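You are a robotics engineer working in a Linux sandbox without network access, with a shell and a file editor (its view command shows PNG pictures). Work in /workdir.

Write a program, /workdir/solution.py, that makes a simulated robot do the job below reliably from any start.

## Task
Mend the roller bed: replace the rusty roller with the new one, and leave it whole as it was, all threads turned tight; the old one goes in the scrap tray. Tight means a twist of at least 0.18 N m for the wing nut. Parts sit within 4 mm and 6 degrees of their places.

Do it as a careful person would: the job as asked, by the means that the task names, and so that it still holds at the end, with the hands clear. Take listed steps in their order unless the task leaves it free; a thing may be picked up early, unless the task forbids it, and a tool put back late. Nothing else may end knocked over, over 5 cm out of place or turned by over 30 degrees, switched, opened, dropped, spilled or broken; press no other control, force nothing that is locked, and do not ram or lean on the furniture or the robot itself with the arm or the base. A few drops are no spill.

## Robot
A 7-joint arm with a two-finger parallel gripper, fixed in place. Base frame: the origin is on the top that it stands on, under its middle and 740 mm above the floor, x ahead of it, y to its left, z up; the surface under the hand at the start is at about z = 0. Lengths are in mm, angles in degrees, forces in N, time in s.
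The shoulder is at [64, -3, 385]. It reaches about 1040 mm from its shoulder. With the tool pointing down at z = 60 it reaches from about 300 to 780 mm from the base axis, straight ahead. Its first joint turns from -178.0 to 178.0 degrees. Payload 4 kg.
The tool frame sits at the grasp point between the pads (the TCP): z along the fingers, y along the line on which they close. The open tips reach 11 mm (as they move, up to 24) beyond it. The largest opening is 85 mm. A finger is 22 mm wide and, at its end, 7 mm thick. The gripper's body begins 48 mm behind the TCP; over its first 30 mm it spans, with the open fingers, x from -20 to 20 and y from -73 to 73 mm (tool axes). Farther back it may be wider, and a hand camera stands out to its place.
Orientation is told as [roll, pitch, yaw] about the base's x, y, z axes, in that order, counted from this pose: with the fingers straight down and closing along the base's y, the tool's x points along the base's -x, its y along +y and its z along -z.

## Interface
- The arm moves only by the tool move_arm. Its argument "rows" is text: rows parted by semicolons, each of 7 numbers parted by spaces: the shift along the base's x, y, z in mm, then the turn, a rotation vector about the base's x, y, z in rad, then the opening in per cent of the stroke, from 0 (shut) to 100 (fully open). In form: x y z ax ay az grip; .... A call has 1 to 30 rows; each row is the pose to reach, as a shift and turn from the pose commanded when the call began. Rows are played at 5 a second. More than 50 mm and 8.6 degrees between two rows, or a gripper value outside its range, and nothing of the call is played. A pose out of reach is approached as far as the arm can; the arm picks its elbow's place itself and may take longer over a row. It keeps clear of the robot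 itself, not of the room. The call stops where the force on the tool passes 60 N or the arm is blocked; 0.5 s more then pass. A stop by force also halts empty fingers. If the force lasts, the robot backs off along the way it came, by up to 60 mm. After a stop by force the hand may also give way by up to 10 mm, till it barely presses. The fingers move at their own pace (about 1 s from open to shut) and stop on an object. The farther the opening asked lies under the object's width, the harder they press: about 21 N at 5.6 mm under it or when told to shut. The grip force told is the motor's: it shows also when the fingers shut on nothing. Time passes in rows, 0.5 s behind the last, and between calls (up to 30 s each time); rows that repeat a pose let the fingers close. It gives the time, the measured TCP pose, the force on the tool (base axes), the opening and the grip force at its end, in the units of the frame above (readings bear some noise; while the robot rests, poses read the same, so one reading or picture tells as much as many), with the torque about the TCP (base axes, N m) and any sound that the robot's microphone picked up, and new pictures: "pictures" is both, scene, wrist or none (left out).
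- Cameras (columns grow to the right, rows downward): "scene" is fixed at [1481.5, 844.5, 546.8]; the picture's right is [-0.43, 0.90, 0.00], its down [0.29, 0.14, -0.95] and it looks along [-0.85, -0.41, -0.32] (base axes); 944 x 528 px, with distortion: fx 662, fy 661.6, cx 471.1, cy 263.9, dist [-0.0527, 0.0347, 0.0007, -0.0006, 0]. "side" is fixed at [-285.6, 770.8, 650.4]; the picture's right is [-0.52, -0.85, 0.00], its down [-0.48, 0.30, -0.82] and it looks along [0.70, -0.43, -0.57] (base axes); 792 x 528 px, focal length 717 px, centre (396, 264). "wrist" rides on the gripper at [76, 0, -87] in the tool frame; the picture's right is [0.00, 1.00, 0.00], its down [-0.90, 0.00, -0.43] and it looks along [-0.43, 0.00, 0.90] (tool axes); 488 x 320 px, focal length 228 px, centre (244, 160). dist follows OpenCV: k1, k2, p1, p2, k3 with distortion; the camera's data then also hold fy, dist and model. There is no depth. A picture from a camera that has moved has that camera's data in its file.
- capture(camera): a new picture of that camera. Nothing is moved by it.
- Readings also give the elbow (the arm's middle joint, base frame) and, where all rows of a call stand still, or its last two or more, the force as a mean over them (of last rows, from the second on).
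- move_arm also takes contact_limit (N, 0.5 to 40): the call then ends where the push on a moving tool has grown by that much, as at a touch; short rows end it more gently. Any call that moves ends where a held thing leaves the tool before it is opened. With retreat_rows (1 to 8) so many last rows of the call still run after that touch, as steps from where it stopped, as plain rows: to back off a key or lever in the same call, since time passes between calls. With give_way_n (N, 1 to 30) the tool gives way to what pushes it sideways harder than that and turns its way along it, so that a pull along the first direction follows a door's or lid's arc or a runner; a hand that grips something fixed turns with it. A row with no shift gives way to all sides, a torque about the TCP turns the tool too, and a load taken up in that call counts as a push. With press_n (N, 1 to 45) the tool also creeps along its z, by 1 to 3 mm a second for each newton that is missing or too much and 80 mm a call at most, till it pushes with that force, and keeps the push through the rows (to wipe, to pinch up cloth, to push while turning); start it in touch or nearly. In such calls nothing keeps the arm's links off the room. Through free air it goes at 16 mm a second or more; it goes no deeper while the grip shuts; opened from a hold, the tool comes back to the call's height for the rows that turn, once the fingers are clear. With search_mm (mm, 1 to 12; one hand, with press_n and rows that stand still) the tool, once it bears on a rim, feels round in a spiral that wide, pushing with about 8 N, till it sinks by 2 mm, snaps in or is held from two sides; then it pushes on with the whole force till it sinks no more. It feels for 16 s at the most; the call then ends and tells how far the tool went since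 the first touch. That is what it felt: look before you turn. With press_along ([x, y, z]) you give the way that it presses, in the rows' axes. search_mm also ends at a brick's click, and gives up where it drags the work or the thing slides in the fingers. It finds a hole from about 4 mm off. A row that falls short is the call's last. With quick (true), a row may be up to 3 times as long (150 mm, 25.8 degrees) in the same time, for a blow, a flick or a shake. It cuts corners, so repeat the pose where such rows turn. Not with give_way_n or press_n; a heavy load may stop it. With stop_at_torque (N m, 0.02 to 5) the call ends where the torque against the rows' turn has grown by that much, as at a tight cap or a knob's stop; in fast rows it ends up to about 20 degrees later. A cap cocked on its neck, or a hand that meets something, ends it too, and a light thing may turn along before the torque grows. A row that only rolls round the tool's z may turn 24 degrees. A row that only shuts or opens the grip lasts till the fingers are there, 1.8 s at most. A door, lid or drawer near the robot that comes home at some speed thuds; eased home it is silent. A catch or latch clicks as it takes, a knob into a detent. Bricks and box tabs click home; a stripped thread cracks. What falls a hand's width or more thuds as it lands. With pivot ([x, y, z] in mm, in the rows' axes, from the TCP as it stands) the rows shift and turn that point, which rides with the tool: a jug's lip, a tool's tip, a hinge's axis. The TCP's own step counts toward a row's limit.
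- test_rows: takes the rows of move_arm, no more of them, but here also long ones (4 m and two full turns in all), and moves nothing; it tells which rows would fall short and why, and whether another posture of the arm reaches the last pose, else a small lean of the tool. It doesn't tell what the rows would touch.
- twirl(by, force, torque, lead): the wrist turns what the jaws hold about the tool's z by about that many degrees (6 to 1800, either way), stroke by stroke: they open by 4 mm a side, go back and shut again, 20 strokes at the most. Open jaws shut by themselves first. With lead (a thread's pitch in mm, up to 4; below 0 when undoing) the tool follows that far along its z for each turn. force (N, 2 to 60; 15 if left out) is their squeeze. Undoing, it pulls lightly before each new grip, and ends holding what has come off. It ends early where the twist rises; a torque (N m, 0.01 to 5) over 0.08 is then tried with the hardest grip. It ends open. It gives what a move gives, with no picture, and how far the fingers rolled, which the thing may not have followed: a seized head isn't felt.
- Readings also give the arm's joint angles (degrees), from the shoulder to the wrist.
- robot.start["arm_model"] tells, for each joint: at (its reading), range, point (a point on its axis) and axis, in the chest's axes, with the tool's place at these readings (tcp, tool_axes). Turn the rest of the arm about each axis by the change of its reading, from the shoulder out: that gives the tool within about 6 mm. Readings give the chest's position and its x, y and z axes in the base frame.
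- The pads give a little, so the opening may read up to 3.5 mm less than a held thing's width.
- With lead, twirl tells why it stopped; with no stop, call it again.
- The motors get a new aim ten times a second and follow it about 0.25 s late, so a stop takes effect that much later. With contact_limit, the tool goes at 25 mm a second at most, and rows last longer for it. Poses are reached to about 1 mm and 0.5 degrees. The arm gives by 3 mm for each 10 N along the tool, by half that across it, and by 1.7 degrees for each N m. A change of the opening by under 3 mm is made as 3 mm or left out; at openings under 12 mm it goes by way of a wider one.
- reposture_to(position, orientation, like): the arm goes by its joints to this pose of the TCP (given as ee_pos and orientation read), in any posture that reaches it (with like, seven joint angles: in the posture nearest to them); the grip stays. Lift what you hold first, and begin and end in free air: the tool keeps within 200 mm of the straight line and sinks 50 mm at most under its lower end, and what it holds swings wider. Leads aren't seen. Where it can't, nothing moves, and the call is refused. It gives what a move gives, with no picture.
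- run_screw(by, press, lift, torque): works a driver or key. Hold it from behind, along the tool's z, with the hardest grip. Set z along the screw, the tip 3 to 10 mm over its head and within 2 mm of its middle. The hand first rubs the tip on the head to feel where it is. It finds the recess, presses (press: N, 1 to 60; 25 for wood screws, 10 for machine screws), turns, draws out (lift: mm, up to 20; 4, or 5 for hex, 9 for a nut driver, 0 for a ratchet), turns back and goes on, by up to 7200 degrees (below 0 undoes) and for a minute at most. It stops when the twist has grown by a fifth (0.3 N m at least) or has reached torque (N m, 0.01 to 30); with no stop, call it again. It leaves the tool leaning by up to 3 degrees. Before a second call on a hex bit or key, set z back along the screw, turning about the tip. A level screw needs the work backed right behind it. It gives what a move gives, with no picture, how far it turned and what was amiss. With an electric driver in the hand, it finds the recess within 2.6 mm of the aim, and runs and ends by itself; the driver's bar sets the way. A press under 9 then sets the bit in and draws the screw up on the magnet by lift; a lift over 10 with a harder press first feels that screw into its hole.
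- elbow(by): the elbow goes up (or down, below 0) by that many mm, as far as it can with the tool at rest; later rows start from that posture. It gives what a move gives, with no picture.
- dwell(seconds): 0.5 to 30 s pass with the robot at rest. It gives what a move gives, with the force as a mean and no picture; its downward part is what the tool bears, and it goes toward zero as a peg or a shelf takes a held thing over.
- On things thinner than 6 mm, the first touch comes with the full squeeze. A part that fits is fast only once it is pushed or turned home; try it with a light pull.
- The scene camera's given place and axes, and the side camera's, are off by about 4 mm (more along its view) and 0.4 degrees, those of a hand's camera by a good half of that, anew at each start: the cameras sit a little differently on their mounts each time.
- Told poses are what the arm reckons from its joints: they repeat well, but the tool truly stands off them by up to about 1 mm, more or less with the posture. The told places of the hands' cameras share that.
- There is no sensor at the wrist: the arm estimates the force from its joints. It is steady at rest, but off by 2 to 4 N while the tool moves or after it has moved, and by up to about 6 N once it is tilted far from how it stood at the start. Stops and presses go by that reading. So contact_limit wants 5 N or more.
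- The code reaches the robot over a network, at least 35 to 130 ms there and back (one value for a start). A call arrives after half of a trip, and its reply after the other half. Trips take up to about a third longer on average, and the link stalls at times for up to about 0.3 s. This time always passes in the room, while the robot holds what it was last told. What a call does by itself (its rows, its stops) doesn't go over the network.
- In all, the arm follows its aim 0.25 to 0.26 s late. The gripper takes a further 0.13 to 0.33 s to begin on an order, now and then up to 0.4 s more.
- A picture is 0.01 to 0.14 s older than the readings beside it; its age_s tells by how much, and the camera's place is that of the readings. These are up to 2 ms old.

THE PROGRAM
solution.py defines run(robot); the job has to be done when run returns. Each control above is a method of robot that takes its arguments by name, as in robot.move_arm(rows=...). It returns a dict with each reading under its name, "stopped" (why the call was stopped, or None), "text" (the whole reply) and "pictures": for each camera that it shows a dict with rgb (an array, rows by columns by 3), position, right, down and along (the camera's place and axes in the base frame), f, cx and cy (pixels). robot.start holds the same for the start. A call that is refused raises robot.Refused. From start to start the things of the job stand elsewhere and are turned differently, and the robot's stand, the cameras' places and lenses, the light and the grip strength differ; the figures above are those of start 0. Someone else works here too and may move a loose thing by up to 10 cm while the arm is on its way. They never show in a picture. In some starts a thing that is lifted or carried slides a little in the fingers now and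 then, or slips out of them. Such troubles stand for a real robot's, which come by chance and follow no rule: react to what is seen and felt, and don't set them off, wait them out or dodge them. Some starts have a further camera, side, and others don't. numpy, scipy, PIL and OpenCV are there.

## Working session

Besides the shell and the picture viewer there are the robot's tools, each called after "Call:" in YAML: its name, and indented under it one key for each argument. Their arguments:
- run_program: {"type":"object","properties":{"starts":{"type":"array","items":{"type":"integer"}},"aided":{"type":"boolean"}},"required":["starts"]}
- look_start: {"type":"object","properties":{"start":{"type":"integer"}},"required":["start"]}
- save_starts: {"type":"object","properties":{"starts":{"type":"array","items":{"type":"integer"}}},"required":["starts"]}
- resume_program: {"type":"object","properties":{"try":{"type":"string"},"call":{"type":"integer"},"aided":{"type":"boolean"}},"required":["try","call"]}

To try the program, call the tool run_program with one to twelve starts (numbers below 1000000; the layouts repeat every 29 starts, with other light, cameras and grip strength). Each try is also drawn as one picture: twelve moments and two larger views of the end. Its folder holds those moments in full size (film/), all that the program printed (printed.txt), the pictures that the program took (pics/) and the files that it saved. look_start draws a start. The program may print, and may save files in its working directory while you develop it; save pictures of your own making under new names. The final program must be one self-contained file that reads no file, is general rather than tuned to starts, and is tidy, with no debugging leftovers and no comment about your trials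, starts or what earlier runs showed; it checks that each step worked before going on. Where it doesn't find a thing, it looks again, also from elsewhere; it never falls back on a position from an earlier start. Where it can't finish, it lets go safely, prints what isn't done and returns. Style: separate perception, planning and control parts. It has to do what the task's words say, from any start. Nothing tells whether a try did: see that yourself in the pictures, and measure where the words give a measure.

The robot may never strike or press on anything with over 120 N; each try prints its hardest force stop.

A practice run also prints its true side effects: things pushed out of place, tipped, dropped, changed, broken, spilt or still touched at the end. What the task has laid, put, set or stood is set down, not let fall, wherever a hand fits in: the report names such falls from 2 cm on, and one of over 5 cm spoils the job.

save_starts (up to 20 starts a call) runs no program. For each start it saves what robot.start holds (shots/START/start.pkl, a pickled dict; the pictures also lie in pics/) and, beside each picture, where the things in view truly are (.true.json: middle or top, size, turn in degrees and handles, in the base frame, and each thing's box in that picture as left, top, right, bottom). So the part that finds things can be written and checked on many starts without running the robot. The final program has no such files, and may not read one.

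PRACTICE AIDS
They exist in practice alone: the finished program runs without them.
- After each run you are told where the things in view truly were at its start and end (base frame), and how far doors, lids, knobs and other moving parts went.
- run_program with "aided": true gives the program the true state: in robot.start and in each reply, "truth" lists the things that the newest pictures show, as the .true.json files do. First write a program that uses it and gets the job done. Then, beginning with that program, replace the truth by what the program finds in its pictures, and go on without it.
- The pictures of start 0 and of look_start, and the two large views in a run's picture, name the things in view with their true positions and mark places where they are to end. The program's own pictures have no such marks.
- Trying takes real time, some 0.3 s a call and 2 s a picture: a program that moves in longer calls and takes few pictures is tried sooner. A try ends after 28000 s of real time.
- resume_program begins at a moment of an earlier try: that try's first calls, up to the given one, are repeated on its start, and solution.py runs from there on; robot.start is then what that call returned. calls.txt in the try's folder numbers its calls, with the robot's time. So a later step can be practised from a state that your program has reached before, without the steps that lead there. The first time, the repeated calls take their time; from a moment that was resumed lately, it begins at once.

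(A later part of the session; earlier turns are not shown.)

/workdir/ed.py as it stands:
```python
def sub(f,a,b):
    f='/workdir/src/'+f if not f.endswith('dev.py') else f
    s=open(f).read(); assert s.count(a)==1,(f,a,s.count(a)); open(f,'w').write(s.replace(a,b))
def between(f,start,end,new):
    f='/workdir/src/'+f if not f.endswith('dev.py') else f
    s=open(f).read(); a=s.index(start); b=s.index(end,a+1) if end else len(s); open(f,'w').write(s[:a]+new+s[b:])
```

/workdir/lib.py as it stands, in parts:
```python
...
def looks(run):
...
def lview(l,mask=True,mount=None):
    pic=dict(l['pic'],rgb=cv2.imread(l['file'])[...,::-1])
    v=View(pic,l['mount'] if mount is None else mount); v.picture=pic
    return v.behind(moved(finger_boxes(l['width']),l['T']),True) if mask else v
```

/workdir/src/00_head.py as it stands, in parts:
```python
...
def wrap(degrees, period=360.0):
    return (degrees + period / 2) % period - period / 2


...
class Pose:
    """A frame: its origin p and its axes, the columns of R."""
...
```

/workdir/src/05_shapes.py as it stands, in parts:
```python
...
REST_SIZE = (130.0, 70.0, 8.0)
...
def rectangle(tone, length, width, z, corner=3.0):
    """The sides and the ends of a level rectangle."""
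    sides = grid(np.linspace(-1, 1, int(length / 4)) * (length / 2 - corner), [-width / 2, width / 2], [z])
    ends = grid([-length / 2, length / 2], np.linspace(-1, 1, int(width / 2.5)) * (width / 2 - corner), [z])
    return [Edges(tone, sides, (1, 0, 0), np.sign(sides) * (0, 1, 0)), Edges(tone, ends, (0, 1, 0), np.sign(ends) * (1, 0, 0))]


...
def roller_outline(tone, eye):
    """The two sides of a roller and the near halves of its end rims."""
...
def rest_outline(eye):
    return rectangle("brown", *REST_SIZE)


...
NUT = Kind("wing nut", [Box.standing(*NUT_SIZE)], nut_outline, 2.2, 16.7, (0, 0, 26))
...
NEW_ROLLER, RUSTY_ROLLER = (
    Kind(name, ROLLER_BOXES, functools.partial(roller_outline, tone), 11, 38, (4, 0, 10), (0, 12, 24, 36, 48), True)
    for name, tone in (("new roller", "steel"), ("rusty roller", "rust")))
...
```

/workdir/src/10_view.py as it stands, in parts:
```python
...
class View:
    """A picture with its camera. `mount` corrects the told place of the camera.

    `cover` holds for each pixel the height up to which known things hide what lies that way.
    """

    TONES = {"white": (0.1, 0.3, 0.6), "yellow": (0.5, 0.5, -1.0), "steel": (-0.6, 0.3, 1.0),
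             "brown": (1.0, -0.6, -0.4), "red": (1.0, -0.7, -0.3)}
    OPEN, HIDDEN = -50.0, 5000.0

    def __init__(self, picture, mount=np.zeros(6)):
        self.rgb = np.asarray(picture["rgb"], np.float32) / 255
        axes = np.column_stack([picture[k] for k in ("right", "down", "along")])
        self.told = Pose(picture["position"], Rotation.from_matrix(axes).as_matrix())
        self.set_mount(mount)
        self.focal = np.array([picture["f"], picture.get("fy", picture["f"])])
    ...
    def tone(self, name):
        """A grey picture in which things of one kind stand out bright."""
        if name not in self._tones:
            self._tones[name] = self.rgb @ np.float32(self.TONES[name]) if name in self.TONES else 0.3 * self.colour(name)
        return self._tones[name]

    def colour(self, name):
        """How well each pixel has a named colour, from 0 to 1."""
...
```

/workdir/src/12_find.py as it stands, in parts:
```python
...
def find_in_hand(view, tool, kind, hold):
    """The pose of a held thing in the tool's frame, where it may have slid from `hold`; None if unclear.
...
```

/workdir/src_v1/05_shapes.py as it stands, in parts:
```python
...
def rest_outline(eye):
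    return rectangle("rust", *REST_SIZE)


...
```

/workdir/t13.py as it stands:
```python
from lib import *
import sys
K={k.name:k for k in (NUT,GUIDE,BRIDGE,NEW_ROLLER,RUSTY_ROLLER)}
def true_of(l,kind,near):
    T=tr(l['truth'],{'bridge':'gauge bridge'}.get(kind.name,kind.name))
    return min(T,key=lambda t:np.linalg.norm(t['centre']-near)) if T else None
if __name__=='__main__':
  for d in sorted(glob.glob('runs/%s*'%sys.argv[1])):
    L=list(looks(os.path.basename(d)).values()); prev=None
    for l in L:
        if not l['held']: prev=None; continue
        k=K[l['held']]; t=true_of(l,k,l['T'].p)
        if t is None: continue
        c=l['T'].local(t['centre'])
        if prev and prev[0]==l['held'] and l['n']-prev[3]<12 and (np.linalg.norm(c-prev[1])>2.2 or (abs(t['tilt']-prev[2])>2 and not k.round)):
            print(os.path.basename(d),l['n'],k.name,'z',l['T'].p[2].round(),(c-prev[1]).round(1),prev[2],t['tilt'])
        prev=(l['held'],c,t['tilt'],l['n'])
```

```bash
cd /workdir && cat > t17.py <<'E'
from lib import *
from t13 import K,true_of
import sys,dataclasses
np.set_printoptions(precision=1,suppress=True,linewidth=200)
BROWN=dataclasses.replace(RUSTY_ROLLER,outline=lambda e:roller_outline('brown',e))
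_f=fit_edges; Q=[0]
import lib
def ff(*a,**k):
    r=_f(*a,**k); Q[0]=max(Q[0],r[1]); return r
lib.fit_edges=ff
R=[]
for d in sorted(glob.glob('runs/01[67]*')):
    seen=0
    for l in looks(os.path.basename(d)).values():
        if l['held']!=sys.argv[1]: continue
        k=K[l['held']]; t=true_of(l,k,l['T'].p); v=lview(l); s=''
        if t is None: continue
        for kk in ([k] if k is NUT else [k,BROWN]):
            Q[0]=0; h=find_in_hand(v,l['T'],kk,Pose(*l['hold']))
            if h:
                P=l['T']@h; c=P((0,0,0 if k.round else 11)); e=l['T'].R.T@(c-t['centre']); y=wrap(P.yaw-t['yaw']-(90 if k.round else 0),180)
                s+=' | q%.2f %s %.0f'%(Q[0],e,y); R.append([kk is k,Q[0],*e,y])
            else: s+=' | none %.2f'%Q[0]; R.append([kk is k,Q[0],np.nan,np.nan,np.nan,np.nan])
        if k.round: print(d[-1],l['n'],round(l['T'].p[2]),s)
R=np.array(R)
for f in (1,0):
    A=R[R[:,0]==f]
    if len(A): print(len(A),'fail',np.isnan(A[:,2]).sum(),'mean',np.nanmean(A[:,1:],0),'sd',np.nanstd(A[:,1:],0),'max',np.nanmax(abs(A[:,1:]),0), 'yaw>12:',(abs(A[:,5])>12).sum())
E
python t17.py "rusty roller" > v/o1.txt & python t17.py "wing nut"; wait; cat v/o1.txt
```

```text
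247 fail 76 mean [ 0.8  0.7  0.1 -0.   0.1] sd [0.2 0.9 0.5 0.6 0.7] max [1.  4.8 1.3 4.3 4.1] yaw>12: 0
0 251 58  | none 0.48 | q0.86 [-0.8 -0.  -1.9] 0
0 253 93  | none 0.58 | q0.96 [-0.5 -0.2 -1.1] 0
0 257 78  | q0.84 [-1.6  0.7 -2.7] 0 | none 0.34
0 258 78  | q0.87 [-1.6  0.8 -2.6] 0 | none 0.31
1 249 62  | q0.82 [-1.3  0.5  2.1] -1 | q0.76 [-1.7  0.3 -0.8] -0
1 251 97  | q0.87 [-2.   0.8  3.6] -1 | q0.74 [-0.9  0.4 -2.1] -1
1 255 81  | q0.94 [-0.9  0.8 -1.5] 0 | none 0.16
1 256 81  | q0.89 [-1.2  0.8 -1.6] 0 | none 0.14
2 258 57  | q0.85 [1.4 0.3 2.4] -0 | q0.79 [ 1.3  0.8 -0.9] -0
2 260 91  | q0.90 [1.6 0.4 3.2] 0 | q0.96 [ 0.9  1.  -1.3] 0
2 264 77  | q0.98 [ 1.2  0.1 -1.9] 0 | none 0.28
2 265 77  | q0.93 [ 1.2  0.1 -2.2] 0 | none 0.28
3 261 61  | q0.86 [ 0.9 -0.1  5.2] 0 | q0.86 [ 0.9 -0.4  0.9] -0
3 263 96  | q0.88 [ 1.6 -0.2  1.3] 0 | q0.82 [ 0.5 -0.1 -0.3] 0
3 267 81  | q0.90 [ 0.9  0.5 -0.5] 0 | none 0.31
3 268 81  | q0.98 [ 0.8  0.4 -0.7] -0 | none 0.30
4 251 57  | q0.73 [-1.4  0.3  0.1] 0 | q0.83 [-0.5  0.5 -0.8] -0
4 253 92  | q0.79 [0.  0.  3.9] -0 | q0.92 [-0.5  0.5 -0.4] -0
4 256 79  | q0.95 [-0.6  0.8 -1. ] -0 | none 0.34
4 257 79  | q0.97 [-0.6  0.8 -1. ] -0 | none 0.33
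4 261 78  | q0.92 [-1.6  0.6 -0.9] -2 | none 0.29
4 264 76  | q0.90 [-0.9  0.4 -0.3] -3 | none 0.23
4 265 76  | q0.89 [-0.8  0.4 -0.5] -3 | none 0.27
4 269 77  | q0.89 [-2.   0.3 -0.3] -4 | none 0.21
4 270 77  | q0.87 [-1.9  0.3 -0.8] -3 | none 0.24
4 271 77  | q0.89 [-1.8  0.2 -1.3] -4 | none 0.26
4 275 76  | q0.92 [-1.   0.1 -1. ] -3 | none 0.24
4 276 76  | q0.86 [-1.6  0.1 -0.4] -3 | none 0.24
4 277 76  | q0.86 [-1.6  0.2 -0.4] -3 | none 0.26
4 281 76  | q0.89 [-1.4 -0.1 -1. ] -3 | none 0.26
4 284 73  | q0.97 [-0.7  0.3 -1.1] -3 | none 0.48
4 289 62  | q0.97 [-1.4  0.4 -1.1] -3 | none 0.59
5 251 62  | q0.81 [1.1 0.2 4.2] 0 | none 0.67
5 253 97  | q0.79 [1.  0.  3.7] -0 | q0.92 [ 0.6 -0.5 -0.7] -0
5 257 82  | q0.90 [-0.1 -0.9 -1.7] -1 | none 0.37
5 258 82  | q0.89 [ 0.1 -1.  -1.6] -1 | none 0.38
6 251 62  | q0.80 [-0.   0.9  2.4] 0 | none 0.67
6 253 97  | q0.89 [0.6 1.  3.1] -0 | q0.81 [ 0.1  0.6 -0.8] -0
6 257 82  | q0.90 [ 0.7  0.1 -1.3] -0 | none 0.24
6 258 82  | q0.89 [ 0.7  0.4 -2.5] -0 | none 0.36
7 262 57  | none 0.54 | q0.75 [-0.6  0.  -1.6] -0
7 264 93  | none 0.52 | q0.84 [ 0.3  0.7 -1.5] 0
7 268 78  | q0.87 [ 0.3  0.5 -1.9] 1 | none 0.28
7 269 78  | q0.86 [-0.5  1.  -2.1] 0 | none 0.28
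8 250 57  | q0.86 [-0.9  0.3  4.1] 0 | q0.93 [-1.1 -0.1 -0.4] 0
8 252 92  | q0.86 [-0.9  0.9  0.5] -1 | q0.95 [-0.8  0.8 -1. ] -0
8 256 78  | q0.94 [-1.1  0.9 -1.3] -0 | none 0.37
8 257 78  | q0.97 [-1.1  0.9 -1.2] -0 | none 0.37
48 fail 4 mean [ 0.9 -0.4  0.4  0.  -0.9] sd [0.1 1.1 0.4 2.2 1.4] max [1.  2.  1.  5.2 3.5] yaw>12: 0
48 fail 32 mean [ 0.5 -0.2  0.3 -0.9 -0.1] sd [0.3 0.8 0.4 0.7 0.3] max [1.  1.7 1.  2.1 0.7] yaw>12: 0
```

```bash
cd /workdir && python - <<'E'
from ed import *
sub('10_view.py','''    TONES = {"white": (0.1, 0.3, 0.6), "yellow": (0.5, 0.5, -1.0), "steel": (-0.6, 0.3, 1.0),
             "brown": (1.0, -0.6, -0.4), "red": (1.0, -0.7, -0.3)}''','''    TONES = {"white": [(0.1, 0.3, 0.6)], "yellow": [(0.5, 0.5, -1.0)], "steel": [(-0.6, 0.3, 1.0)],
             "rust": [(1.0, -0.6, -0.4), (0.0, 4.0, -4.0)], "red": [(1.0, -0.7, -0.3)]}''')
sub('10_view.py','''self.rgb @ np.float32(self.TONES[name]) if name in self.TONES else 0.3 * self.colour(name)''','''np.min([self.rgb @ np.float32(weights) for weights in self.TONES[name]], 0)''')
sub('10_view.py','''"""A grey picture in which things of one kind stand out bright."""''','''"""A grey picture in which things of one kind stand out bright: the least of some mixes of red, green and blue."""''')
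sub('05_shapes.py','rectangle("brown", *REST_SIZE)','rectangle("rust", *REST_SIZE)')
E
sed -i 's/\[k\] if k is NUT else \[k,BROWN\]/[k]/' t17.py; python t17.py "rusty roller" | awk '{printf "%s;", $0} NR%3==0 {print ""}' | cut -c1-170; python t16.py "rusty" | cut -d'|' -f1,3
```

```text
0 251 58  | q0.77 [-0.8 -0.1 -1.7] 0;0 253 93  | q0.86 [-0.5 -0.2 -1.1] 0;0 257 78  | q0.94 [-1.   0.7 -1.3] 0;
0 258 78  | q0.91 [-1.   0.7 -1.3] 0;1 249 62  | q0.90 [-1.8  0.3 -0.3] -0;1 251 97  | q0.74 [-1.   0.4 -1.2] -1;
1 255 81  | q0.87 [-0.9  0.5 -1.1] 0;1 256 81  | q0.92 [-1.2  0.6 -0.5] 0;2 258 57  | q0.86 [ 0.9  0.9 -1.8] 0;
2 260 91  | q0.93 [ 1.1  1.  -1.3] 0;2 264 77  | q0.94 [ 1.   0.  -0.7] 0;2 265 77  | q0.94 [ 1.   0.  -0.4] 0;
3 261 61  | q0.90 [ 0.6 -0.3  0.2] 0;3 263 96  | q0.85 [ 0.7 -0.1 -0.1] 0;3 267 81  | q0.94 [0.9 0.5 0.3] 0;
3 268 81  | q0.90 [ 0.9  0.3 -0. ] 0;4 251 57  | q0.85 [-0.4  0.5 -0.8] -0;4 253 92  | q0.86 [-0.5  0.5 -0.6] -0;
4 256 79  | q0.93 [-0.6  0.8  0.2] 0;4 257 79  | q0.92 [-0.6  0.9  0.2] 0;4 261 78  | q0.89 [-1.3  0.7 -0.1] -2;
4 264 76  | q0.87 [-0.6  0.4  0.8] -3;4 265 76  | q0.88 [-0.8  0.4  0.3] -3;4 269 77  | q0.87 [-1.9  0.4  0.2] -3;
4 270 77  | q0.85 [-1.5  0.3 -0.7] -3;4 271 77  | q0.88 [-1.5  0.3 -0.4] -3;4 275 76  | q0.89 [-0.9  0.1 -0.3] -3;
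4 276 76  | q0.92 [-0.9  0.2 -0.5] -3;4 277 76  | q0.89 [-0.9  0.2 -0.8] -3;4 281 76  | q0.90 [-1.2 -0.1 -0.1] -3;
4 284 73  | q0.81 [-0.5  0.5 -0.4] -3;4 289 62  | q0.82 [-1.4  0.5 -0.5] -3;5 251 62  | q0.81 [ 0.7 -0.4 -0. ] -0;
5 253 97  | q0.90 [ 0.6 -0.5 -0.4] -0;5 257 82  | q0.90 [ 0.3 -0.8 -0.2] -1;5 258 82  | q0.98 [ 0.4 -1.  -0.5] -1;
6 251 62  | q0.85 [ 0.1  0.3 -1.4] -0;6 253 97  | q0.84 [0.5 0.6 0.1] -0;6 257 82  | q0.91 [ 0.7  0.  -0.7] -0;
6 258 82  | q0.94 [ 0.8  0.3 -1.7] -0;7 262 57  | q0.74 [-0.7 -0.1 -1.2] 0;7 264 93  | q0.82 [ 0.5  0.7 -1.6] 0;
7 268 78  | q0.88 [ 0.   0.3 -0.7] 0;7 269 78  | q0.93 [-0.8  0.8 -0.8] 0;8 250 57  | q0.83 [-1.  -0.1 -0. ] 0;
8 252 92  | q0.90 [-0.8  0.7 -0.9] -0;8 256 78  | q0.88 [-1.2  0.8 -0.5] -0;8 257 78  | q0.90 [-1.2  0.7 -0.6] -0;
48 fail 0 mean [ 0.9 -0.4  0.3 -0.6 -0.8] sd [0.1 0.9 0.4 0.6 1.4] max [1.  1.9 1.  1.8 3.5] yaw>12: 0;
oller 10 z 33.0 t 20 | q0.85  e[0. 1. 0.] t7 1 0
oller 15 z 37.0 t 126 | q0.92  e[-0.  1. -0.] t13 1 2
oller 17 z 47.0 t 7 | q0.98  e[ 1. -0. -1.] t0 1 0
```

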